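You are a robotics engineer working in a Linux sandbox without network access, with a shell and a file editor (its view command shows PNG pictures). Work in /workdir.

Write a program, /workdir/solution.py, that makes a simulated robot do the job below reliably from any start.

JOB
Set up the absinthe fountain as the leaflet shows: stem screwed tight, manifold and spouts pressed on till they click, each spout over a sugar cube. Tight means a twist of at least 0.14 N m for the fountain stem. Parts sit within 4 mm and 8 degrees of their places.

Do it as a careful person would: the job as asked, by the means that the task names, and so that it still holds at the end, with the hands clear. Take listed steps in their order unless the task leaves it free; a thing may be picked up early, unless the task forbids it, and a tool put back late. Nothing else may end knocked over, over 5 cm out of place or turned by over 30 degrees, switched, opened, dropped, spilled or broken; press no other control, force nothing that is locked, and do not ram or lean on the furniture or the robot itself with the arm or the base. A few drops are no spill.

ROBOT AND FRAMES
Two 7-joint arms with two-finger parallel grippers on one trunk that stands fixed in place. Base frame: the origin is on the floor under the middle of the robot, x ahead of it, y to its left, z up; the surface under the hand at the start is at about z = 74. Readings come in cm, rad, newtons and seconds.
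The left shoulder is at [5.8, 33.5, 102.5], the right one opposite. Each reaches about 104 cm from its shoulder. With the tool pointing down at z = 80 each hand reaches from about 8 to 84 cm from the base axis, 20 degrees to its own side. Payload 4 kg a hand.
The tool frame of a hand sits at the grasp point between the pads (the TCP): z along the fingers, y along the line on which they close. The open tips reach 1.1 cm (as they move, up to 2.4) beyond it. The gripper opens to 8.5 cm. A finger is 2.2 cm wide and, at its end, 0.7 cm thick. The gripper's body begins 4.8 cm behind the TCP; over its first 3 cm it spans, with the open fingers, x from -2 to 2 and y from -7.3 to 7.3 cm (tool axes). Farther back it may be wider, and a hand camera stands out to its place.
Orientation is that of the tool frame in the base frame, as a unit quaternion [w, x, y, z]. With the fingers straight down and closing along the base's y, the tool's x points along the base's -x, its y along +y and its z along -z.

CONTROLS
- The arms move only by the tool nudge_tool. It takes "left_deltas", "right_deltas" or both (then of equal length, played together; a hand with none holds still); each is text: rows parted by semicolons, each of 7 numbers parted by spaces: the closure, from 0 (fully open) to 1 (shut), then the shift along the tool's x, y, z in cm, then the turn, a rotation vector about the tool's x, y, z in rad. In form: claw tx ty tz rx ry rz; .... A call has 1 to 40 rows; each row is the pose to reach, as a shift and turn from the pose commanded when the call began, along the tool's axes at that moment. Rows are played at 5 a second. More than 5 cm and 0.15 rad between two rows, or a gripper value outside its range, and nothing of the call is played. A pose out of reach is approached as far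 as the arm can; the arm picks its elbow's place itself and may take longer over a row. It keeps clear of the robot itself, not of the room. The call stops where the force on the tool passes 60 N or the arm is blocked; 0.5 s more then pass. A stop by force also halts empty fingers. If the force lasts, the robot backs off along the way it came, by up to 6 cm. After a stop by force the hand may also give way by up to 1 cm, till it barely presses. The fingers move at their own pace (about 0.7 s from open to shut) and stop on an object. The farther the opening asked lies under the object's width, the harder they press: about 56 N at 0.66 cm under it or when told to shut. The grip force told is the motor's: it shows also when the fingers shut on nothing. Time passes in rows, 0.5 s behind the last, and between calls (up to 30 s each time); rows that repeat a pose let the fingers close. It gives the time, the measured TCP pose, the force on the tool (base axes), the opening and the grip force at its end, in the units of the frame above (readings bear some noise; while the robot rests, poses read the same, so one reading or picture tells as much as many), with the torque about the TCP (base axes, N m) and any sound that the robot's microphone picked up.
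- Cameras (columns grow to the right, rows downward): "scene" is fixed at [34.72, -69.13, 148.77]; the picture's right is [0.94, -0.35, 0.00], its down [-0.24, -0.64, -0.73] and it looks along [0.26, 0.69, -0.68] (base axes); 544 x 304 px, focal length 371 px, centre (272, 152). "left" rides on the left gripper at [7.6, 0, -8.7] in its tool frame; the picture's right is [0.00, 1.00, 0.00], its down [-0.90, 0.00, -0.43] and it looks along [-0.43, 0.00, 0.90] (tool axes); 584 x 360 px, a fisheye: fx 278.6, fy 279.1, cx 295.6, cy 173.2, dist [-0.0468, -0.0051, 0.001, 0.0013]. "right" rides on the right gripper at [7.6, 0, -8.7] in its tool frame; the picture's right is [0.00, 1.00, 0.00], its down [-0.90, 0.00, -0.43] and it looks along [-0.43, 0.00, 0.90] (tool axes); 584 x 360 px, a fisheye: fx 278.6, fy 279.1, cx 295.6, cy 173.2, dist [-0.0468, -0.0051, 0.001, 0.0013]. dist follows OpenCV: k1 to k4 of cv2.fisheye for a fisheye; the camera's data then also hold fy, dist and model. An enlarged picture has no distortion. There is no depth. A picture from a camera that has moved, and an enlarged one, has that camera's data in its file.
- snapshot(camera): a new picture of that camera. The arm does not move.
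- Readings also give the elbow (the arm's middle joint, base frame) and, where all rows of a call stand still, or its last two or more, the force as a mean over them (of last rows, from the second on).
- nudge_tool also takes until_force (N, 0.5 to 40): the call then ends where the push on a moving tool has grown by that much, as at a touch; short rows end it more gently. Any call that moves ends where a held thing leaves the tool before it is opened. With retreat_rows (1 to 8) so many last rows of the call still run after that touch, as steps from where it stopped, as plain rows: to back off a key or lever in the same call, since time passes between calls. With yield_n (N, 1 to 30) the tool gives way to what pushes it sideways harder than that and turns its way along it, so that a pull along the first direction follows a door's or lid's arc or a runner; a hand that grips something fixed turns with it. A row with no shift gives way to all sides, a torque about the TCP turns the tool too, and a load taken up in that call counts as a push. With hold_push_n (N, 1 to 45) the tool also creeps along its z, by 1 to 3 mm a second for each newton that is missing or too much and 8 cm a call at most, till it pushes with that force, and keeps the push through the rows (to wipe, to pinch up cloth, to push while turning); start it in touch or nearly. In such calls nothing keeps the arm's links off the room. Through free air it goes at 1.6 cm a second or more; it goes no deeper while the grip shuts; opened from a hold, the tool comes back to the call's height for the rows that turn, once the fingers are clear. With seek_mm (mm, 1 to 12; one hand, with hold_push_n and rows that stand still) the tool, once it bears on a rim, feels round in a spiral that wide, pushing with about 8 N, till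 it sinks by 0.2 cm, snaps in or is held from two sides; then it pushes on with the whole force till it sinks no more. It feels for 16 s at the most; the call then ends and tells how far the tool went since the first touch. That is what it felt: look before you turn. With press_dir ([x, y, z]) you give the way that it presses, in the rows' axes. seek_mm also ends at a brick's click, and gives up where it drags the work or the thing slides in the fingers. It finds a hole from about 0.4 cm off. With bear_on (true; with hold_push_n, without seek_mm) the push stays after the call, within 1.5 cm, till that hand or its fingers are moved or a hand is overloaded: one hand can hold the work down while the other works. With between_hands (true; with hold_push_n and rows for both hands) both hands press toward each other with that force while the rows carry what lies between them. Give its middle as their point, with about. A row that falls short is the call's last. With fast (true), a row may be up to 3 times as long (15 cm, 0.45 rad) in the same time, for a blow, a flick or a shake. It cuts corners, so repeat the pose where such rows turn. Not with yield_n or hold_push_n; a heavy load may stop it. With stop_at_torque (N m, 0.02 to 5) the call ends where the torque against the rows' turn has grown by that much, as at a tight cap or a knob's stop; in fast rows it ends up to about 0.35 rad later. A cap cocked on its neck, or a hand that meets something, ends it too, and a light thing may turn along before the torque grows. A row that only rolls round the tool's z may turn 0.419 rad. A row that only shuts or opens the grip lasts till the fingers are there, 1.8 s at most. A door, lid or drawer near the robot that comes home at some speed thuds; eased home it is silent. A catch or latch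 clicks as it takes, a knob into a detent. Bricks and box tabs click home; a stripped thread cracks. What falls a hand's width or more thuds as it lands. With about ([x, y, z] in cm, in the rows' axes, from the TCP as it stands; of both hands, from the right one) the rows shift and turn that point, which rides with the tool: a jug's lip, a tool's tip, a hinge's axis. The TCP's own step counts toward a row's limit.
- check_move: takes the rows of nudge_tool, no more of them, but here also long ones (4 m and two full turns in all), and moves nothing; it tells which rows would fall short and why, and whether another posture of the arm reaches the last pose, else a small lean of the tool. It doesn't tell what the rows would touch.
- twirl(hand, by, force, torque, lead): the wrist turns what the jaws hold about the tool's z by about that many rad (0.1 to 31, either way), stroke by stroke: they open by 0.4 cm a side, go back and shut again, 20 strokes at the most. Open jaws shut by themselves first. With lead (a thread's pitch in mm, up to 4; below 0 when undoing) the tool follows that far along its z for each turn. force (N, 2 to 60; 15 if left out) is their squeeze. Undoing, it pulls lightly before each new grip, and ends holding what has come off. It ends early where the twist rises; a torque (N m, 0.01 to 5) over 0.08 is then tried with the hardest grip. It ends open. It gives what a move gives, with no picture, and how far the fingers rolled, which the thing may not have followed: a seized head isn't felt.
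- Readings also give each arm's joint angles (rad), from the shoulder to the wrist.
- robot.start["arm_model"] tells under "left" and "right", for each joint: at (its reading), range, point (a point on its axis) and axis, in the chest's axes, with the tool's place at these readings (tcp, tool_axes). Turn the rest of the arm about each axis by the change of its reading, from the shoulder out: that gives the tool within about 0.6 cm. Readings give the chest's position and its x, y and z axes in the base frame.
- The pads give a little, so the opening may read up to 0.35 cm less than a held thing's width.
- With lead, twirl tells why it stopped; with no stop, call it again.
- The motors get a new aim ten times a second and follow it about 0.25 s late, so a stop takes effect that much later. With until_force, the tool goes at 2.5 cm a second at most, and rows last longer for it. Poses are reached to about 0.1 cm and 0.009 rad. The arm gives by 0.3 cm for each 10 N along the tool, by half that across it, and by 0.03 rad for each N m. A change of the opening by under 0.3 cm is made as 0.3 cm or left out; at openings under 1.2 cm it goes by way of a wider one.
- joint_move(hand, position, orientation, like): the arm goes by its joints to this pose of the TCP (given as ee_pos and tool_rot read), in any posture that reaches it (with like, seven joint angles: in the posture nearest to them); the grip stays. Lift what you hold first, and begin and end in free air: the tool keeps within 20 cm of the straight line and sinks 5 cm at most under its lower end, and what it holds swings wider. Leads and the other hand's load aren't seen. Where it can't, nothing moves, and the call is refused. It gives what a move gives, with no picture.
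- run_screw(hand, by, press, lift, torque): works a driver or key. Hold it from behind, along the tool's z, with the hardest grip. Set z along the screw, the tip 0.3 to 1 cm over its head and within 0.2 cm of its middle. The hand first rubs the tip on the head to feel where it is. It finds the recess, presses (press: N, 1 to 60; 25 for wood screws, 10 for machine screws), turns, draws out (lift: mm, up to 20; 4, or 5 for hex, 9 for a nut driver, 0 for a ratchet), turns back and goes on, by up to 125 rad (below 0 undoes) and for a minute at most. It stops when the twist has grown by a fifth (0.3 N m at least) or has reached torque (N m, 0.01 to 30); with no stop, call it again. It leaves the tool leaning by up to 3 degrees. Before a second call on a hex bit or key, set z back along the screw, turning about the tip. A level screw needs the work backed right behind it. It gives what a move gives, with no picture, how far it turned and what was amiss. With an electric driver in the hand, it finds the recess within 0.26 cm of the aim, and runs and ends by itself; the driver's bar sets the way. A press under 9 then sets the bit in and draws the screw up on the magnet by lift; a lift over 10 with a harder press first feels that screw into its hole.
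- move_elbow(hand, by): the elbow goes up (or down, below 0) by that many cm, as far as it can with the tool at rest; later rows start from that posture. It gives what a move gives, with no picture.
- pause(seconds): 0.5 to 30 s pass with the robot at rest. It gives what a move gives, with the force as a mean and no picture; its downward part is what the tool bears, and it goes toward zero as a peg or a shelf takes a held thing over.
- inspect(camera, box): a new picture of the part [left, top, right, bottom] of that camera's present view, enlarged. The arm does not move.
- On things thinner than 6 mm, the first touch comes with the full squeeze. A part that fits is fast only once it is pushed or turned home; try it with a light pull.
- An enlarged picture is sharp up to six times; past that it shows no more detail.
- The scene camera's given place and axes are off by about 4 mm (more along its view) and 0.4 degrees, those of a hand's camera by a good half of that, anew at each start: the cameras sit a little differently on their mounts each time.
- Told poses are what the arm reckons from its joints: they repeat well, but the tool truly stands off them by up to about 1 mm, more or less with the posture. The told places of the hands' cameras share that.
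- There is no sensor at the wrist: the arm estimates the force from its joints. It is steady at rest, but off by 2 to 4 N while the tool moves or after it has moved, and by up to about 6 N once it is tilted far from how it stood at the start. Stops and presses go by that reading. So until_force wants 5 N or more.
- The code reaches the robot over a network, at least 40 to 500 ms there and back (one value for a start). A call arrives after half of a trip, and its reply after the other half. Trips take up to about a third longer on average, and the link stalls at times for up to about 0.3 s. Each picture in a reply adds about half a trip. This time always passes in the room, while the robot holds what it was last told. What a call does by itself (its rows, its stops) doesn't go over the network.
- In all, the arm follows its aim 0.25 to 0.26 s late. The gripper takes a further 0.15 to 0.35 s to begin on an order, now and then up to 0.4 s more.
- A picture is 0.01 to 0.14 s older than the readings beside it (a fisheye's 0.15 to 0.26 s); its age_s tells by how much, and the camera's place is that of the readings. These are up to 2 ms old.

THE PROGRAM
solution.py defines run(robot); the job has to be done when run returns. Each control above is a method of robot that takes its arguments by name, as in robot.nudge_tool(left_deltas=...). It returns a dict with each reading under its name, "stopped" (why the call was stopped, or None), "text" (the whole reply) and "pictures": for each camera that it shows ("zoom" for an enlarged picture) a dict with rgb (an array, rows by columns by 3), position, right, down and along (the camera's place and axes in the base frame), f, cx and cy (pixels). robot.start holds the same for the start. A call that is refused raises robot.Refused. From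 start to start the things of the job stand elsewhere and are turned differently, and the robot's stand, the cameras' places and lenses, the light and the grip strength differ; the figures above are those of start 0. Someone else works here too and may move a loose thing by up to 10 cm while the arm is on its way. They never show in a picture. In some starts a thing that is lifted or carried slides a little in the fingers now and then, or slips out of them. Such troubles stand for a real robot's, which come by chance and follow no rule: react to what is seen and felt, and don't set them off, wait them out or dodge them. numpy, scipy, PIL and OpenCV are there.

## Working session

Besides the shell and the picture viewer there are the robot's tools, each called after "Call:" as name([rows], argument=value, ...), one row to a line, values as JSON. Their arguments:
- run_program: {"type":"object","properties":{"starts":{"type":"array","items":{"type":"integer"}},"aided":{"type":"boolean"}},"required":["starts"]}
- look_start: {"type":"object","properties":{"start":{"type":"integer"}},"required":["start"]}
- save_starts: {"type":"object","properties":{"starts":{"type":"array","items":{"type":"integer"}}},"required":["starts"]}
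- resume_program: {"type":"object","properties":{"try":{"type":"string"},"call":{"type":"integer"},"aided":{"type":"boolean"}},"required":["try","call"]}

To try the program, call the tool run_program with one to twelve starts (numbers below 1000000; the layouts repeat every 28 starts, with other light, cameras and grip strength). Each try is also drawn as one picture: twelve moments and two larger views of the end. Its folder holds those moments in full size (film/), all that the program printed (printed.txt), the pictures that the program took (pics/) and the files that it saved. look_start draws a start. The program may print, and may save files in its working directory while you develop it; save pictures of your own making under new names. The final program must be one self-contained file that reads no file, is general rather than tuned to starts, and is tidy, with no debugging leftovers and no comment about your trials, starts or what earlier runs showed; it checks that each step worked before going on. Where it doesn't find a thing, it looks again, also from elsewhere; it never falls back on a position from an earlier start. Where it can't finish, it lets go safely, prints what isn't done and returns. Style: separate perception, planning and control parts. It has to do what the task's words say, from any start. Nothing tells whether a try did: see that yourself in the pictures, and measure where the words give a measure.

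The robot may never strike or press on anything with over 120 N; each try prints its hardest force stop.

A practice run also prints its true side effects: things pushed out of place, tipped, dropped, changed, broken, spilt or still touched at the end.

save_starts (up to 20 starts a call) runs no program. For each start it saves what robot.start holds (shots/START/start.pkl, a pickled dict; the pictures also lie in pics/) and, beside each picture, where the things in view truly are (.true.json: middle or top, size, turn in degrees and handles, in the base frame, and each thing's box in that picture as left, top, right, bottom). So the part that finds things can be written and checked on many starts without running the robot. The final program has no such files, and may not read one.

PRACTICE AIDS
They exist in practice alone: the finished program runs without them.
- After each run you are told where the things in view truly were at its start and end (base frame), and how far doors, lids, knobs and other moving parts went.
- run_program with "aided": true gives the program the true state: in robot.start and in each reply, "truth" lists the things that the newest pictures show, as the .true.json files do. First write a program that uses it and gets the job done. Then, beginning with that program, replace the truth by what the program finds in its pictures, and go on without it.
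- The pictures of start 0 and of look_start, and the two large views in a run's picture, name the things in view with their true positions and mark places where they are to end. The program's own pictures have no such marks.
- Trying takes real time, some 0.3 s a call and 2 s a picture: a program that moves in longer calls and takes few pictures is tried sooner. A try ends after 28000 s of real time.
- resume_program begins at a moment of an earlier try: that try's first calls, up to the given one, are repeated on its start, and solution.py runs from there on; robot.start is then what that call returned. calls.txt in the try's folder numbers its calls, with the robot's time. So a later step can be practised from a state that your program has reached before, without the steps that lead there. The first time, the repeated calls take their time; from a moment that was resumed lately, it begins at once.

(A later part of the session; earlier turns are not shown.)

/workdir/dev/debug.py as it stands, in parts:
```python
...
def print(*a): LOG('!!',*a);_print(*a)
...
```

```bash
cd /workdir; for d in runs/048_*; do echo $d; grep -E 'sight base' $d/log.txt | cut -c1-220; done
```

```text
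runs/048_start20
#96    sight_support/sight base s=0.74 (was 0.38) moved 0.36 0.37 0.00 0.0deg c=47.24 15.89 75.50 tilt=0.0 yaw=77.3 | TRUE d=0.04 -0.01 0.00 tilt=0 yaw=77.0 z=[74.0, 77.0]
#97    sight_support/sight base s=0.65 (was 0.62) moved -0.01 0.07 0.00 0.0deg c=47.23 15.96 75.50 tilt=0.0 yaw=77.3 | TRUE d=0.03 0.06 0.00 tilt=0 yaw=77.0 z=[74.0, 77.0]
#107    put_on/sight base s=0.56 (was 0.44) moved -0.04 -0.01 0.00 1.6deg c=47.19 15.96 75.50 tilt=0.0 yaw=75.7 | TRUE d=-0.01 0.06 0.00 tilt=0 yaw=76.0 z=[74.0, 77.0]
#121    sight_support/sight base s=0.74 (was 0.68) moved 0.01 -0.06 0.00 0.0deg c=47.19 15.90 75.50 tilt=0.0 yaw=75.7 | TRUE d=-0.01 -0.00 0.00 tilt=0 yaw=76.0 z=[74.0, 77.0]
#141    sight_support/sight base s=0.70 (was 0.66) moved 0.02 0.08 0.00 0.0deg c=47.21 15.98 75.50 tilt=0.0 yaw=75.7 | TRUE d=0.01 0.08 0.00 tilt=0 yaw=76.0 z=[74.0, 77.0]
runs/048_start48
#100    sight_support/sight base s=0.77 (was 0.54) moved -0.15 0.30 0.00 0.1deg c=47.23 15.89 75.50 tilt=0.0 yaw=77.3 | TRUE d=0.03 0.09 0.00 tilt=0 yaw=77.0 z=[74.0, 77.0]
#101    sight_support/sight base s=0.66 (was 0.62) moved -0.05 -0.02 0.00 0.0deg c=47.18 15.87 75.50 tilt=0.0 yaw=77.3 | TRUE d=-0.02 0.07 0.00 tilt=0 yaw=77.0 z=[74.0, 77.0]
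#111    put_on/sight base s=0.60 (was 0.44) moved -0.02 0.04 0.00 2.7deg c=47.16 15.91 75.50 tilt=0.0 yaw=74.6 | TRUE d=-0.14 0.11 0.00 tilt=0 yaw=75.0 z=[74.0, 77.0]
#125    sight_support/sight base s=0.76 (was 0.62) moved 0.08 -0.05 0.00 0.0deg c=47.24 15.86 75.50 tilt=0.0 yaw=74.6 | TRUE d=-0.06 0.06 0.00 tilt=0 yaw=75.0 z=[74.0, 77.0]
#147    sight_support/sight base s=0.78 (was 0.54) moved -0.08 -0.22 0.00 0.0deg c=47.16 15.63 75.50 tilt=0.0 yaw=74.6 | TRUE d=-0.14 -0.17 0.00 tilt=0 yaw=75.0 z=[74.0, 77.0]
runs/048_start56
#97    sight_support/sight base s=0.81 (was 0.32) moved 0.61 -0.20 0.00 0.6deg c=51.42 11.15 75.50 tilt=0.0 yaw=91.2 | TRUE d=0.22 -0.15 0.00 tilt=0 yaw=-88.0 z=[74.0, 77.0]
#98    sight_support/sight base s=0.65 (was 0.59) moved -0.00 0.11 0.00 0.0deg c=51.41 11.26 75.50 tilt=0.0 yaw=91.2 | TRUE d=0.21 -0.04 0.00 tilt=0 yaw=-88.0 z=[74.0, 77.0]
#112    put_on/sight base s=0.58 (was 0.52) moved -0.16 -0.02 0.00 0.6deg c=51.26 11.25 75.50 tilt=0.0 yaw=91.8 | TRUE d=0.06 -0.05 0.00 tilt=0 yaw=-88.0 z=[74.0, 77.0]
#145    sight_support/sight base s=0.78 (was 0.48) moved -0.15 0.06 0.00 0.0deg c=51.11 11.31 75.50 tilt=0.0 yaw=91.8 | TRUE d=-0.09 0.01 0.00 tilt=0 yaw=-88.0 z=[74.0, 77.0]
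#167    sight_support/sight base s=0.82 (was 0.74) moved 0.05 -0.05 0.00 0.0deg c=51.15 11.26 75.50 tilt=0.0 yaw=91.8 | TRUE d=-0.05 -0.04 0.00 tilt=0 yaw=-88.0 z=[74.0, 77.0]
runs/048_start57
#101    sight_support/sight base s=0.79 (was 0.47) moved 0.29 0.09 0.00 0.4deg c=54.62 7.05 75.50 tilt=0.0 yaw=104.0 | TRUE d=0.22 0.05 0.00 tilt=0 yaw=-76.0 z=[74.0, 77.0]
#102    sight_support/sight base s=0.66 (was 0.63) moved 0.02 0.04 0.00 0.0deg c=54.64 7.09 75.50 tilt=0.0 yaw=104.0 | TRUE d=0.24 0.09 0.00 tilt=0 yaw=-76.0 z=[74.0, 77.0]
#112    put_on/sight base s=0.54 (was 0.42) moved -0.02 -0.20 0.00 0.0deg c=54.62 6.89 75.50 tilt=0.0 yaw=104.0 | TRUE d=0.22 -0.11 0.00 tilt=0 yaw=-76.0 z=[74.0, 77.0]
#127    sight_support/sight base s=0.76 (was 0.48) moved -0.15 0.15 0.00 0.0deg c=54.48 7.04 75.50 tilt=0.0 yaw=104.0 | TRUE d=0.08 0.04 0.00 tilt=0 yaw=-76.0 z=[74.0, 77.0]
#157    sight_support/sight base s=0.64 (was 0.41) moved -0.06 -0.10 0.00 0.0deg c=54.41 6.93 75.50 tilt=0.0 yaw=104.0 | TRUE d=0.01 -0.07 0.00 tilt=0 yaw=-76.0 z=[74.0, 77.0]
runs/048_start59
#103    sight_support/sight base s=0.78 (was 0.49) moved -0.20 -0.28 0.00 0.1deg c=43.65 10.54 75.50 tilt=0.0 yaw=-0.8 | TRUE d=-0.05 0.04 0.00 tilt=0 yaw=-1.0 z=[74.0, 77.0]
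#104    sight_support/sight base s=0.69 (was 0.63) moved 0.13 0.07 0.00 0.0deg c=43.78 10.61 75.50 tilt=0.0 yaw=-0.8 | TRUE d=0.08 0.11 0.00 tilt=0 yaw=-1.0 z=[74.0, 77.0]
#114    put_on/sight base s=0.56 (was 0.49) moved -0.07 -0.16 0.00 0.4deg c=43.71 10.45 75.50 tilt=0.0 yaw=-1.2 | TRUE d=0.01 -0.05 0.00 tilt=0 yaw=-1.0 z=[74.0, 77.0]
#129    sight_support/sight base s=0.76 (was 0.65) moved 0.08 -0.01 0.00 0.0deg c=43.79 10.44 75.50 tilt=0.0 yaw=-1.2 | TRUE d=0.09 -0.06 0.00 tilt=0 yaw=-1.0 z=[74.0, 77.0]
#149    sight_support/sight base s=0.75 (was 0.52) moved -0.07 -0.14 0.00 0.0deg c=43.72 10.30 75.50 tilt=0.0 yaw=-1.2 | TRUE d=0.02 -0.20 0.00 tilt=0 yaw=-1.0 z=[74.0, 77.0]
runs/048_start61
#99    sight_support/sight base s=0.75 (was 0.39) moved 0.26 -0.26 0.00 0.3deg c=70.82 15.08 75.50 tilt=0.0 yaw=82.0 | TRUE d=0.12 0.08 0.00 tilt=0 yaw=82.0 z=[74.0, 77.0]
#100    sight_support/sight base s=0.62 (was 0.61) moved -0.05 -0.10 0.00 0.0deg c=70.77 14.98 75.50 tilt=0.0 yaw=82.0 | TRUE d=0.07 -0.02 0.00 tilt=0 yaw=82.0 z=[74.0, 77.0]
#110    put_on/sight base s=0.56 (was 0.54) moved 0.04 0.08 0.00 0.1deg c=70.81 15.06 75.50 tilt=0.0 yaw=82.0 | TRUE d=0.11 0.06 0.00 tilt=0 yaw=82.0 z=[74.0, 77.0]
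#124    sight_support/sight base s=0.78 (was 0.54) moved -0.09 -0.13 0.00 0.0deg c=70.72 14.93 75.50 tilt=0.0 yaw=82.0 | TRUE d=0.02 -0.07 0.00 tilt=0 yaw=82.0 z=[74.0, 77.0]
#144    sight_support/sight base s=0.73 (was 0.67) moved 0.03 0.04 0.00 0.0deg c=70.75 14.97 75.50 tilt=0.0 yaw=82.0 | TRUE d=0.05 -0.03 0.00 tilt=0 yaw=82.0 z=[74.0, 77.0]
runs/048_start63
#120    sight_support/sight base s=0.83 (was 0.59) moved -0.03 -0.24 0.00 0.2deg c=57.46 20.75 75.50 tilt=0.0 yaw=0.7 | TRUE d=0.06 -0.05 0.00 tilt=0 yaw=-179.0 z=[74.0, 77.0]
#121    sight_support/sight base s=0.68 (was 0.66) moved 0.02 0.11 0.00 0.0deg c=57.48 20.86 75.50 tilt=0.0 yaw=0.7 | TRUE d=0.08 0.06 0.00 tilt=0 yaw=-179.0 z=[74.0, 77.0]
#131    put_on/sight base s=0.62 (was 0.54) moved -0.06 -0.12 0.00 0.0deg c=57.42 20.74 75.50 tilt=0.0 yaw=0.6 | TRUE d=0.02 -0.06 0.00 tilt=0 yaw=-179.0 z=[74.0, 77.0]
#147    sight_support/sight base s=0.76 (was 0.53) moved -0.02 0.16 0.00 0.0deg c=57.41 20.90 75.50 tilt=0.0 yaw=0.6 | TRUE d=0.01 0.10 0.00 tilt=0 yaw=-179.0 z=[74.0, 77.0]
#167    sight_support/sight base s=0.83 (was 0.52) moved 0.14 -0.13 0.00 0.0deg c=57.54 20.78 75.50 tilt=0.0 yaw=0.6 | TRUE d=0.14 -0.02 0.00 tilt=0 yaw=-179.0 z=[74.0, 77.0]
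runs/048_start66
#96    sight_support/sight base s=0.78 (was 0.39) moved 0.12 -0.51 0.00 0.0deg c=54.42 24.65 75.50 tilt=0.0 yaw=171.7 | TRUE d=0.02 0.05 0.00 tilt=0 yaw=-8.0 z=[74.0, 77.0]
#97    sight_support/sight base s=0.72 (was 0.64) moved 0.03 0.06 0.00 0.0deg c=54.45 24.70 75.50 tilt=0.0 yaw=171.7 | TRUE d=0.05 0.10 0.00 tilt=0 yaw=-8.0 z=[74.0, 77.0]
#107    put_on/sight base s=0.63 (was 0.54) moved 0.03 -0.11 0.00 0.9deg c=54.47 24.60 75.50 tilt=0.0 yaw=170.8 | TRUE d=0.07 -0.00 0.00 tilt=0 yaw=-9.0 z=[74.0, 77.0]
#121    sight_support/sight base s=0.77 (was 0.51) moved 0.03 0.13 0.00 0.0deg c=54.50 24.72 75.50 tilt=0.0 yaw=170.8 | TRUE d=0.10 0.12 0.00 tilt=0 yaw=-9.0 z=[74.0, 77.0]
#143    sight_support/sight base s=0.77 (was 0.64) moved 0.00 -0.07 0.00 0.0deg c=54.51 24.65 75.50 tilt=0.0 yaw=170.8 | TRUE d=0.11 0.05 0.00 tilt=0 yaw=-9.0 z=[74.0, 77.0]
```

```bash
cd /workdir; grep -n "least_score" src/10_shapes.py | head; tools/build.sh; cp solution.py tmp/final_v2.py; rm -rf tmp/src_049; cp -r src tmp/src_049; md5sum solution.py; grep -nE "truth|open\(|pickle|imwrite|LOG" solution.py
```

```text
138:        self.least_score = 0.42 if self.colour == 'grey' else 0.33
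2154 solution.py
e7529af2c8d4075fa1cf6da49a37f2ed  solution.py
```

Call:
run_program(starts=[22,23,24,25,26,27,130,131])

```text
start 22: the program ran to its end; ended at 1027 s after 478 calls; force stops 0; side effects: none; picture: runs/049_start22/film.png
truly, at the start (base frame, cm): fountain base middle [60.0, 0.0, 75.5], turned -90.0 degrees; absinthe glass middle [73.4, 2.1, 78.4], turned 35.0 degrees; sugar grille middle [56.6, 29.3, 74.8], turned -83.0 degrees; sugar cube middle [67.5, -22.9, 76.8], turned -105.0 degrees; absinthe glass middle [68.5, 19.4, 78.4], turned -123.0 degrees; sugar grille middle [68.9, 31.2, 74.8], turned 172.0 degrees; sugar cube middle [67.0, -26.6, 76.8], turned -91.0 degrees; drip spout middle [49.8, 3.3, 74.7], turned -147.0 degrees; drip spout middle [61.9, -48.3, 74.7], turned -159.0 degrees; rubber seal middle [51.8, -19.2, 75.5], turned 154.0 degrees; water globe middle [46.5, -41.8, 79.5], turned -14.0 degrees; fountain lid middle [75.6, -12.0, 76.0], turned 176.0 degrees; fountain stem middle [40.7, 3.4, 75.6], turned -125.0 degrees; manifold middle [39.8, -25.2, 76.5], turned 86.0 degrees; spout block middle [66.0, -24.6, 75.0], turned -98.0 degrees
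truly, at the end (base frame, cm): fountain base middle [60.0, 0.0, 75.5], turned -90.0 degrees; absinthe glass middle [60.0, -9.9, 79.6], turned 35.0 degrees; sugar grille middle [60.1, 9.9, 84.1], turned -98.0 degrees; sugar cube middle [60.1, 9.7, 84.8], turned -90.0 degrees; absinthe glass middle [60.0, 9.9, 79.6], turned -141.0 degrees; sugar grille middle [60.0, -9.9, 84.1], turned 128.0 degrees; sugar cube middle [60.1, -10.1, 84.8], turned -90.0 degrees; drip spout middle [60.0, 6.5, 90.0], turned 90.0 degrees; drip spout middle [59.9, -6.5, 90.0], turned -90.0 degrees; rubber seal middle [60.0, 0.1, 90.9], turned 167.0 degrees; water globe middle [60.0, 0.1, 96.1], turned 31.0 degrees; fountain lid middle [60.0, 0.1, 102.9], turned -170.0 degrees; fountain stem middle [60.0, 0.0, 82.0], turned -88.0 degrees; manifold middle [60.0, 0.0, 89.3], turned 89.0 degrees

start 23: the program ran to its end; ended at 1070 s after 506 calls; force stops 0; side effects: none; picture: runs/049_start23/film.png
truly, at the start (base frame, cm): fountain base middle [42.7, 11.1, 75.5], turned -104.0 degrees; absinthe glass middle [50.5, 46.1, 78.4], turned 7.0 degrees; sugar grille middle [66.3, 9.7, 74.8], turned -96.0 degrees; sugar cube middle [68.0, -15.6, 76.8], turned -97.0 degrees; absinthe glass middle [64.0, 33.0, 78.4], turned -61.0 degrees; sugar grille middle [70.4, 20.4, 74.8], turned -100.0 degrees; sugar cube middle [68.0, -19.4, 76.8], turned -83.0 degrees; drip spout middle [58.0, -14.6, 74.7], turned -16.0 degrees; drip spout middle [60.9, -37.2, 74.7], turned 177.0 degrees; rubber seal middle [41.0, -31.0, 75.5], turned 24.0 degrees; water globe middle [78.8, -34.7, 79.5], turned 145.0 degrees; fountain lid middle [66.6, -3.6, 76.0], turned -142.0 degrees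; fountain stem middle [73.4, 36.8, 75.6], turned 67.0 degrees; manifold middle [47.6, -14.6, 76.5], turned -21.0 degrees; spout block middle [66.8, -17.5, 75.0], turned -90.0 degrees; fountain leaflet middle [86.6, 4.9, 87.3], turned -91.0 degrees
truly, at the end (base frame, cm): fountain base middle [42.7, 11.1, 75.5], turned -104.0 degrees; absinthe glass middle [40.2, 1.5, 79.6], turned -53.0 degrees; sugar grille middle [45.1, 20.5, 84.1], turned -96.0 degrees; sugar cube middle [45.3, 20.5, 84.8], turned -15.0 degrees; absinthe glass middle [45.1, 20.5, 79.6], turned -91.0 degrees; sugar grille middle [40.2, 1.5, 84.1], turned -129.0 degrees; sugar cube middle [40.2, 1.4, 84.8], turned -15.0 degrees; drip spout middle [44.3, 17.4, 90.0], turned 75.0 degrees; drip spout middle [41.0, 4.8, 90.0], turned -105.0 degrees; rubber seal middle [42.7, 11.1, 90.9], turned 64.0 degrees; water globe middle [42.7, 11.1, 96.1], turned -170.0 degrees; fountain lid middle [42.6, 11.1, 102.9], turned -127.0 degrees; fountain stem middle [42.7, 11.1, 82.0], turned 122.0 degrees; manifold middle [42.7, 11.1, 89.3], turned 75.0 degrees

start 24: the program ran to its end; ended at 1075 s after 518 calls; force stops 0; side effects: none; picture: runs/049_start24/film.png
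truly, at the start (base frame, cm): fountain base middle [60.0, 10.0, 75.5], turned -90.0 degrees; absinthe glass middle [70.6, 15.9, 78.4], turned -3.0 degrees; sugar grille middle [48.2, 3.7, 74.8], turned 180.0 degrees; sugar cube middle [74.6, -14.5, 76.8], turned -98.0 degrees; absinthe glass middle [61.7, 45.2, 78.4], turned 79.0 degrees; sugar grille middle [74.8, 28.3, 74.8], turned 12.0 degrees; sugar cube middle [74.5, -18.3, 76.8], turned -84.0 degrees; drip spout middle [72.0, 4.3, 74.7], turned 79.0 degrees; drip spout middle [59.2, -31.2, 74.7], turned 180.0 degrees; rubber seal middle [61.4, -15.0, 75.5], turned 123.0 degrees; water globe middle [76.9, -36.8, 79.5], turned 125.0 degrees; fountain lid middle [61.7, -23.1, 76.0], turned 91.0 degrees; fountain stem middle [40.8, 21.0, 75.6], turned 56.0 degrees; manifold middle [48.0, -9.6, 76.5], turned -119.0 degrees
truly, at the end (base frame, cm): fountain base middle [60.0, 10.0, 75.5], turned -90.0 degrees; absinthe glass middle [60.1, 19.8, 79.6], turned -3.0 degrees; sugar grille middle [60.1, 0.2, 84.1], turned 165.0 degrees; sugar cube middle [60.2, 19.9, 84.8], turned -91.0 degrees; absinthe glass middle [60.0, 0.2, 79.6], turned 31.0 degrees; sugar grille middle [60.1, 19.9, 84.1], turned -3.0 degrees; sugar cube middle [60.2, 0.3, 84.8], turned -90.0 degrees; drip spout middle [60.0, 16.5, 90.0], turned 90.0 degrees; drip spout middle [59.9, 3.5, 90.0], turned -90.0 degrees; rubber seal middle [60.0, 10.0, 90.9], turned 136.0 degrees; water globe middle [60.0, 10.0, 96.1], turned 169.0 degrees; fountain lid middle [60.1, 10.0, 102.9], turned 106.0 degrees; fountain stem middle [60.0, 10.0, 82.0], turned -110.0 degrees; manifold middle [60.0, 10.0, 89.3], turned -91.0 degrees

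start 25: the program ran to its end; ended at 1384 s after 610 calls; force stops 0; side effects: none; picture: runs/049_start25/film.png
truly, at the start (base frame, cm): fountain base middle [54.3, 16.7, 75.5], turned -88.0 degrees; absinthe glass middle [43.1, 27.4, 78.4], turned 120.0 degrees; sugar grille middle [67.9, 17.4, 74.8], turned 154.0 degrees; sugar cube middle [65.2, -10.8, 76.8], turned -104.0 degrees; absinthe glass middle [64.9, 35.1, 78.4], turned -12.0 degrees; sugar grille middle [69.8, 55.1, 74.8], turned 113.0 degrees; sugar cube middle [64.7, -14.6, 76.8], turned -90.0 degrees; drip spout middle [33.0, -9.2, 74.7], turned 165.0 degrees; drip spout middle [82.4, -7.0, 74.7], turned 55.0 degrees; rubber seal middle [43.9, -3.3, 75.5], turned -60.0 degrees; water globe middle [73.0, -29.6, 79.5], turned 115.0 degrees; fountain lid middle [54.0, -29.2, 76.0], turned 32.0 degrees; fountain stem middle [43.8, 40.6, 75.6], turned -72.0 degrees; manifold middle [35.1, 16.2, 76.5], turned -75.0 degrees; spout block middle [63.7, -12.6, 75.0], turned -97.0 degrees
truly, at the end (base frame, cm): fountain base middle [54.2, 16.7, 75.5], turned -88.0 degrees; absinthe glass middle [54.1, 26.5, 79.6], turned 122.0 degrees; sugar grille middle [54.1, 26.5, 84.1], turned 154.0 degrees; sugar cube middle [54.2, 26.6, 84.8], turned -89.0 degrees; absinthe glass middle [54.5, 7.0, 79.6], turned -41.0 degrees; sugar grille middle [54.6, 7.0, 84.1], turned 70.0 degrees; sugar cube middle [54.7, 6.8, 84.8], turned -89.0 degrees; drip spout middle [54.5, 10.2, 90.0], turned -88.0 degrees; drip spout middle [54.0, 23.1, 90.0], turned 92.0 degrees; rubber seal middle [54.3, 16.6, 90.9], turned -28.0 degrees; water globe middle [54.3, 16.7, 96.1], turned 163.0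 degrees; fountain lid middle [54.3, 16.6, 102.9], turned 69.0 degrees; fountain stem middle [54.2, 16.7, 82.0], turned 123.0 degrees; manifold middle [54.2, 16.7, 89.3], turned -88.0 degrees; violet bottle middle [59.0, -67.5, 81.0], turned -60.0 degrees
Setback: the spout slipped out of the right hand.
Setback: the spout slipped out of the right hand.
Setback: the lid slipped out of the left hand.

start 26: the program ran to its end; ended at 1184 s after 533 calls; force stops 0; side effects: none; picture: runs/049_start26/film.png
truly, at the start (base frame, cm): fountain base middle [61.1, 4.4, 75.5], turned -90.0 degrees; absinthe glass middle [53.5, 36.4, 78.4], turned 27.0 degrees; sugar grille middle [47.5, 17.1, 74.8], turned 16.0 degrees; sugar cube middle [77.3, -14.4, 76.8], turned -95.0 degrees; absinthe glass middle [67.0, 29.8, 78.4], turned 82.0 degrees; sugar grille middle [62.8, 52.8, 74.8], turned -25.0 degrees; sugar cube middle [77.5, -18.2, 76.8], turned -81.0 degrees; drip spout middle [74.9, 14.9, 74.7], turned 77.0 degrees; drip spout middle [77.7, 1.6, 74.7], turned -93.0 degrees; rubber seal middle [34.9, -17.6, 75.5], turned 1.0 degrees; water globe middle [71.2, -36.2, 79.5], turned 11.0 degrees; fountain lid middle [42.9, -0.8, 76.0], turned -157.0 degrees; fountain stem middle [46.5, 48.5, 75.6], turned -174.0 degrees; manifold middle [50.9, -15.6, 76.5], turned 25.0 degrees
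truly, at the end (base frame, cm): fountain base middle [61.1, 4.4, 75.5], turned -89.0 degrees; absinthe glass middle [61.2, -5.4, 79.6], turned -3.0 degrees; sugar grille middle [61.0, 14.1, 84.1], turned 31.0 degrees; sugar cube middle [60.9, 14.0, 84.8], turned -90.0 degrees; absinthe glass middle [61.0, 14.1, 79.6], turned 67.0 degrees; sugar grille middle [61.2, -5.4, 84.1], turned -70.0 degrees; sugar cube middle [61.3, -5.6, 84.8], turned -89.0 degrees; drip spout middle [61.0, 10.9, 90.0], turned 91.0 degrees; drip spout middle [61.2, -2.1, 90.0], turned -89.0 degrees; rubber seal middle [61.1, 4.4, 90.9], turned 33.0 degrees; water globe middle [61.1, 4.4, 96.1], turned 42.0 degrees; fountain lid middle [61.1, 4.3, 102.9], turned -141.0 degrees; fountain stem middle [61.1, 4.4, 82.0], turned 114.0 degrees; manifold middle [61.1, 4.4, 89.3], turned 91.0 degrees
Setback: the stem slipped out of the left hand.

start 27: the program ran to its end; ended at 1152 s after 500 calls; force stops 0; side effects: none; picture: runs/049_start27/film.png
truly, at the start (base frame, cm): fountain base middle [43.5, 8.2, 75.5], turned -94.0 degrees; absinthe glass middle [78.2, 37.4, 78.4], turned 30.0 degrees; sugar grille middle [59.5, 4.6, 74.8], turned 35.0 degrees; sugar cube middle [59.0, -13.2, 76.8], turned -62.0 degrees; absinthe glass middle [56.9, 21.5, 78.4], turned -91.0 degrees; sugar grille middle [44.7, 37.5, 74.8], turned -59.0 degrees; sugar cube middle [61.2, -16.3, 76.8], turned -48.0 degrees; drip spout middle [73.1, 14.1, 74.7], turned 76.0 degrees; drip spout middle [54.4, -31.7, 74.7], turned -13.0 degrees; rubber seal middle [41.0, -37.0, 75.5], turned -45.0 degrees; water globe middle [65.5, -32.1, 79.5], turned -98.0 degrees; fountain lid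 middle [40.5, -23.4, 76.0], turned -11.0 degrees; fountain stem middle [59.6, 39.3, 75.6], turned -9.0 degrees; manifold middle [31.1, -3.9, 76.5], turned 41.0 degrees; spout block middle [59.1, -15.4, 75.0], turned -55.0 degrees
truly, at the end (base frame, cm): fountain base middle [43.5, 8.2, 75.5], turned -94.0 degrees; absinthe glass middle [42.9, -1.6, 79.6], turned -19.0 degrees; sugar grille middle [42.9, -1.5, 84.1], turned 46.0 degrees; sugar cube middle [44.4, 18.0, 84.8], turned -5.0 degrees; absinthe glass middle [44.3, 18.0, 79.6], turned -96.0 degrees; sugar grille middle [44.3, 18.0, 84.1], turned -79.0 degrees; sugar cube middle [43.0, -1.4, 84.8], turned -4.0 degrees; drip spout middle [43.9, 14.6, 90.0], turned 87.0 degrees; drip spout middle [43.1, 1.7, 90.0], turned -94.0 degrees; rubber seal middle [43.5, 8.2, 90.9], turned 10.0 degrees; water globe middle [43.5, 8.1, 96.1], turned -57.0 degrees; fountain lid middle [43.6, 8.1, 102.9], turned 15.0 degrees; fountain stem middle [43.5, 8.2, 82.0], turned 116.0 degrees; manifold middle [43.5, 8.2, 89.3], turned 86.0 degrees

start 130: the program ran to its end; ended at 1123 s after 491 calls; force stops 0; side effects: none; picture: runs/049_start130/film.png
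truly, at the start (base frame, cm): fountain base middle [45.4, 18.3, 75.5], turned 14.0 degrees; absinthe glass middle [72.7, 53.1, 78.4], turned 104.0 degrees; sugar grille middle [44.2, 36.1, 74.8], turned -35.0 degrees; sugar cube middle [69.7, -2.8, 76.8], turned -111.0 degrees; absinthe glass middle [67.7, 43.9, 78.4], turned -34.0 degrees; sugar grille middle [65.9, 66.6, 74.8], turned 170.0 degrees; sugar cube middle [68.7, -6.5, 76.8], turned -97.0 degrees; drip spout middle [68.1, 19.3, 74.7], turned 174.0 degrees; drip spout middle [55.3, -1.1, 74.7], turned -80.0 degrees; rubber seal middle [71.3, -24.6, 75.5], turned -25.0 degrees; water globe middle [37.6, 2.0, 79.5], turned -151.0 degrees; fountain lid middle [34.9, -21.7, 76.0], turned -22.0 degrees; fountain stem middle [55.0, 57.3, 75.6], turned 108.0 degrees; manifold middle [83.8, -8.3, 76.5], turned 105.0 degrees; spout block middle [68.0, -4.3, 75.0], turned -104.0 degrees; fountain leaflet middle [87.1, 20.7, 87.3], turned -91.0 degrees
truly, at the end (base frame, cm): fountain base middle [45.4, 18.3, 75.5], turned 14.0 degrees; absinthe glass middle [35.9, 16.0, 79.6], turned 58.0 degrees; sugar grille middle [55.0, 20.6, 84.1], turned -51.0 degrees; sugar cube middle [54.9, 20.6, 84.8], turned -76.0 degrees; absinthe glass middle [55.0, 20.6, 79.6], turned -69.0 degrees; sugar grille middle [36.0, 16.1, 84.1], turned 109.0 degrees; sugar cube middle [36.1, 16.2, 84.8], turned -77.0 degrees; drip spout middle [39.1, 16.9, 90.0], turned -166.0 degrees; drip spout middle [51.8, 19.7, 90.0], turned 14.0 degrees; rubber seal middle [45.4, 18.3, 90.9], turned -27.0 degrees; water globe middle [45.4, 18.4, 96.1], turned -122.0 degrees; fountain lid middle [45.5, 18.3, 102.9], turned 22.0 degrees;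 fountain stem middle [45.4, 18.3, 82.0], turned 132.0 degrees; manifold middle [45.4, 18.3, 89.3], turned -169.0 degrees; violet bottle middle [59.0, -62.5, 81.0], turned -60.0 degrees; orgeat bottle middle [55.5, -72.0, 81.0], turned -80.0 degrees

start 131: the program ran to its end; ended at 1277 s after 543 calls; force stops 0; side effects: none; picture: runs/049_start131/film.png
truly, at the start (base frame, cm): fountain base middle [50.5, 10.2, 75.5], turned -8.0 degrees; absinthe glass middle [53.7, 33.5, 78.4], turned 30.0 degrees; sugar grille middle [44.0, 47.1, 74.8], turned 85.0 degrees; sugar cube middle [63.6, -7.6, 76.8], turned -63.0 degrees; absinthe glass middle [68.4, 47.3, 78.4], turned 43.0 degrees; sugar grille middle [68.3, 33.0, 74.8], turned 30.0 degrees; sugar cube middle [65.7, -10.7, 76.8], turned -49.0 degrees; drip spout middle [71.5, 4.7, 74.7], turned -131.0 degrees; drip spout middle [64.9, -24.3, 74.7], turned 98.0 degrees; rubber seal middle [46.3, -31.6, 75.5], turned -143.0 degrees; water globe middle [68.3, -35.6, 79.5], turned 3.0 degrees; fountain lid middle [48.7, -15.2, 76.0], turned 2.0 degrees; fountain stem middle [38.5, 28.4, 75.6], turned -75.0 degrees; manifold middle [43.1, -3.5, 76.5], turned 8.0 degrees; spout block middle [63.7, -9.8, 75.0], turned -56.0 degrees
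truly, at the end (base frame, cm): fountain base middle [50.5, 10.2, 75.5], turned -10.0 degrees; absinthe glass middle [40.9, 11.8, 79.6], turned 9.0 degrees; sugar grille middle [60.3, 8.6, 84.1], turned 45.0 degrees; sugar cube middle [41.2, 12.0, 84.8], turned -9.0 degrees; absinthe glass middle [60.2, 8.6, 79.6], turned 3.0 degrees; sugar grille middle [41.0, 11.8, 84.1], turned 5.0 degrees; sugar cube middle [60.4, 8.7, 84.8], turned -10.0 degrees; drip spout middle [44.1, 11.3, 90.0], turned 170.0 degrees; drip spout middle [56.9, 9.1, 90.0], turned -10.0 degrees; water globe middle [50.5, 10.2, 96.1], turned 53.0 degrees; fountain lid middle [50.5, 10.1, 102.9], turned -36.0 degrees; fountain stem middle [50.5, 10.2, 82.0], turned -84.0 degrees; manifold middle [50.5, 10.2, 89.3], turned -10.0 degrees
Setback: the spout slipped out of the right hand.
Setback: the lid slipped out of the left hand.
```

```bash
cd /workdir; md5sum solution.py; ls runs/049_start131 runs/049_start131/film; ls runs/049_start131/pics | tail -12; cat runs/049_start131/printed.txt
```

```text
e7529af2c8d4075fa1cf6da49a37f2ed  solution.py
runs/049_start131:
calls.txt
film
film.png
pics
printed.txt
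solution.py

runs/049_start131/film:
00_0s.png
01_27s.png
02_103s.png
03_131s.png
04_183s.png
05_323s.png
06_411s.png
07_568s.png
08_704s.png
09_867s.png
10_1196s.png
11_1277s.png
567_zoom.json
567_zoom.png
572_zoom.json
572_zoom.png
576_zoom.json
576_zoom.png
580_zoom.json
580_zoom.png
584_zoom.json
584_zoom.png
589_zoom.json
589_zoom.png
Setback: the spout slipped out of the right hand.
Setback: the lid slipped out of the left hand.
```

View /workdir/runs/049_start131/film.png

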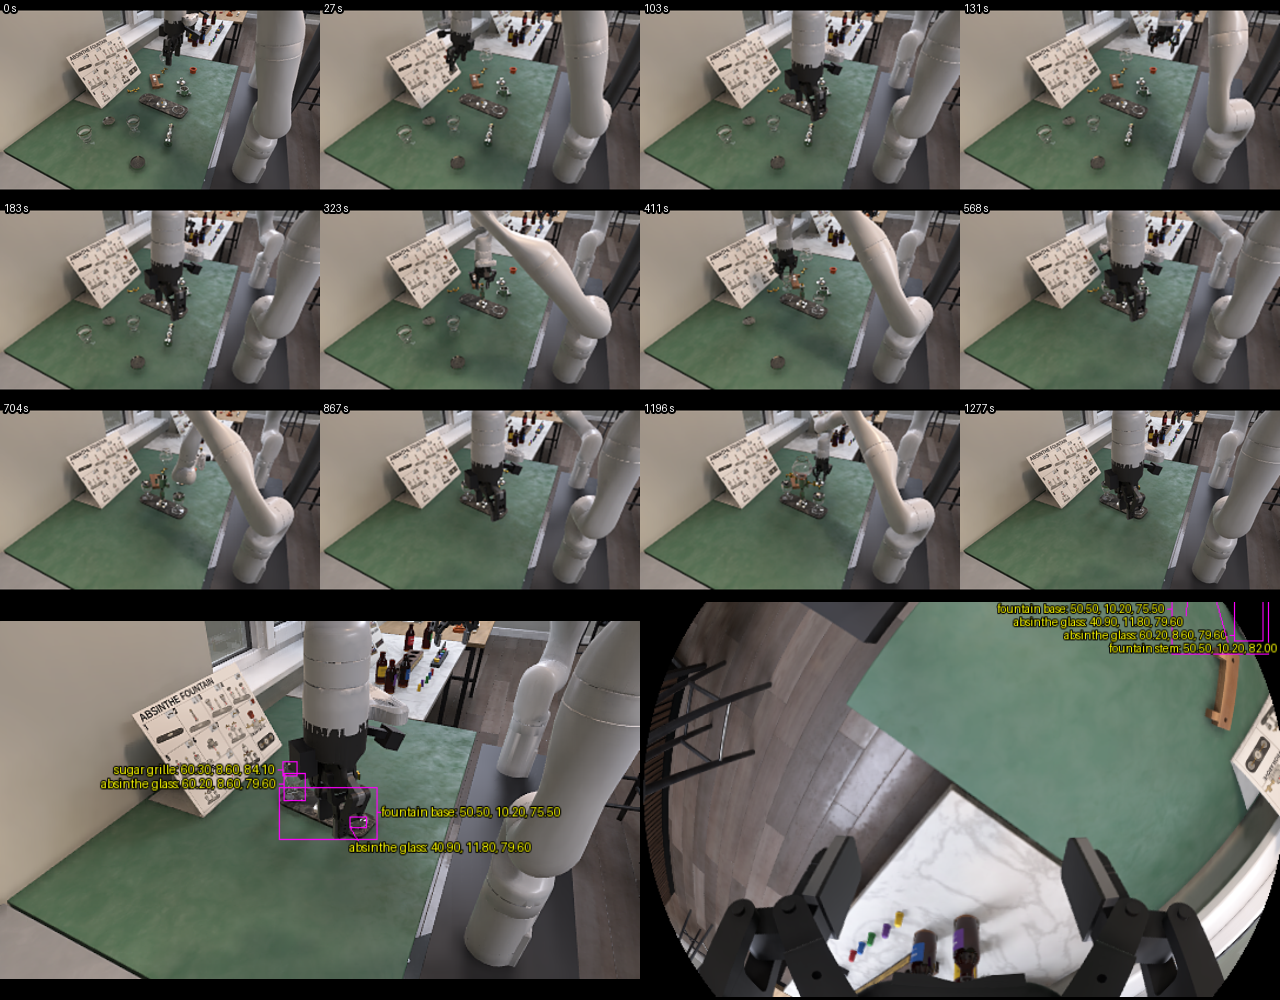

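```bash
cd /workdir; python3 - <<'EOF'
import glob,cv2,numpy as np
fs=sorted(glob.glob('runs/049_start131/pics/*_zoom.png'),key=lambda f:int(f.split('/')[-1].split('_')[0]))[-6:]
ims=[cv2.resize(cv2.imread(f),(400,400)) for f in fs]
cv2.imwrite('tmp/m.png',np.vstack([np.hstack(ims[:3]),np.hstack(ims[3:])]));print(fs)
EOF
```

```text
['runs/049_start131/pics/567_zoom.png', 'runs/049_start131/pics/572_zoom.png', 'runs/049_start131/pics/576_zoom.png', 'runs/049_start131/pics/580_zoom.png', 'runs/049_start131/pics/584_zoom.png', 'runs/049_start131/pics/589_zoom.png']
```

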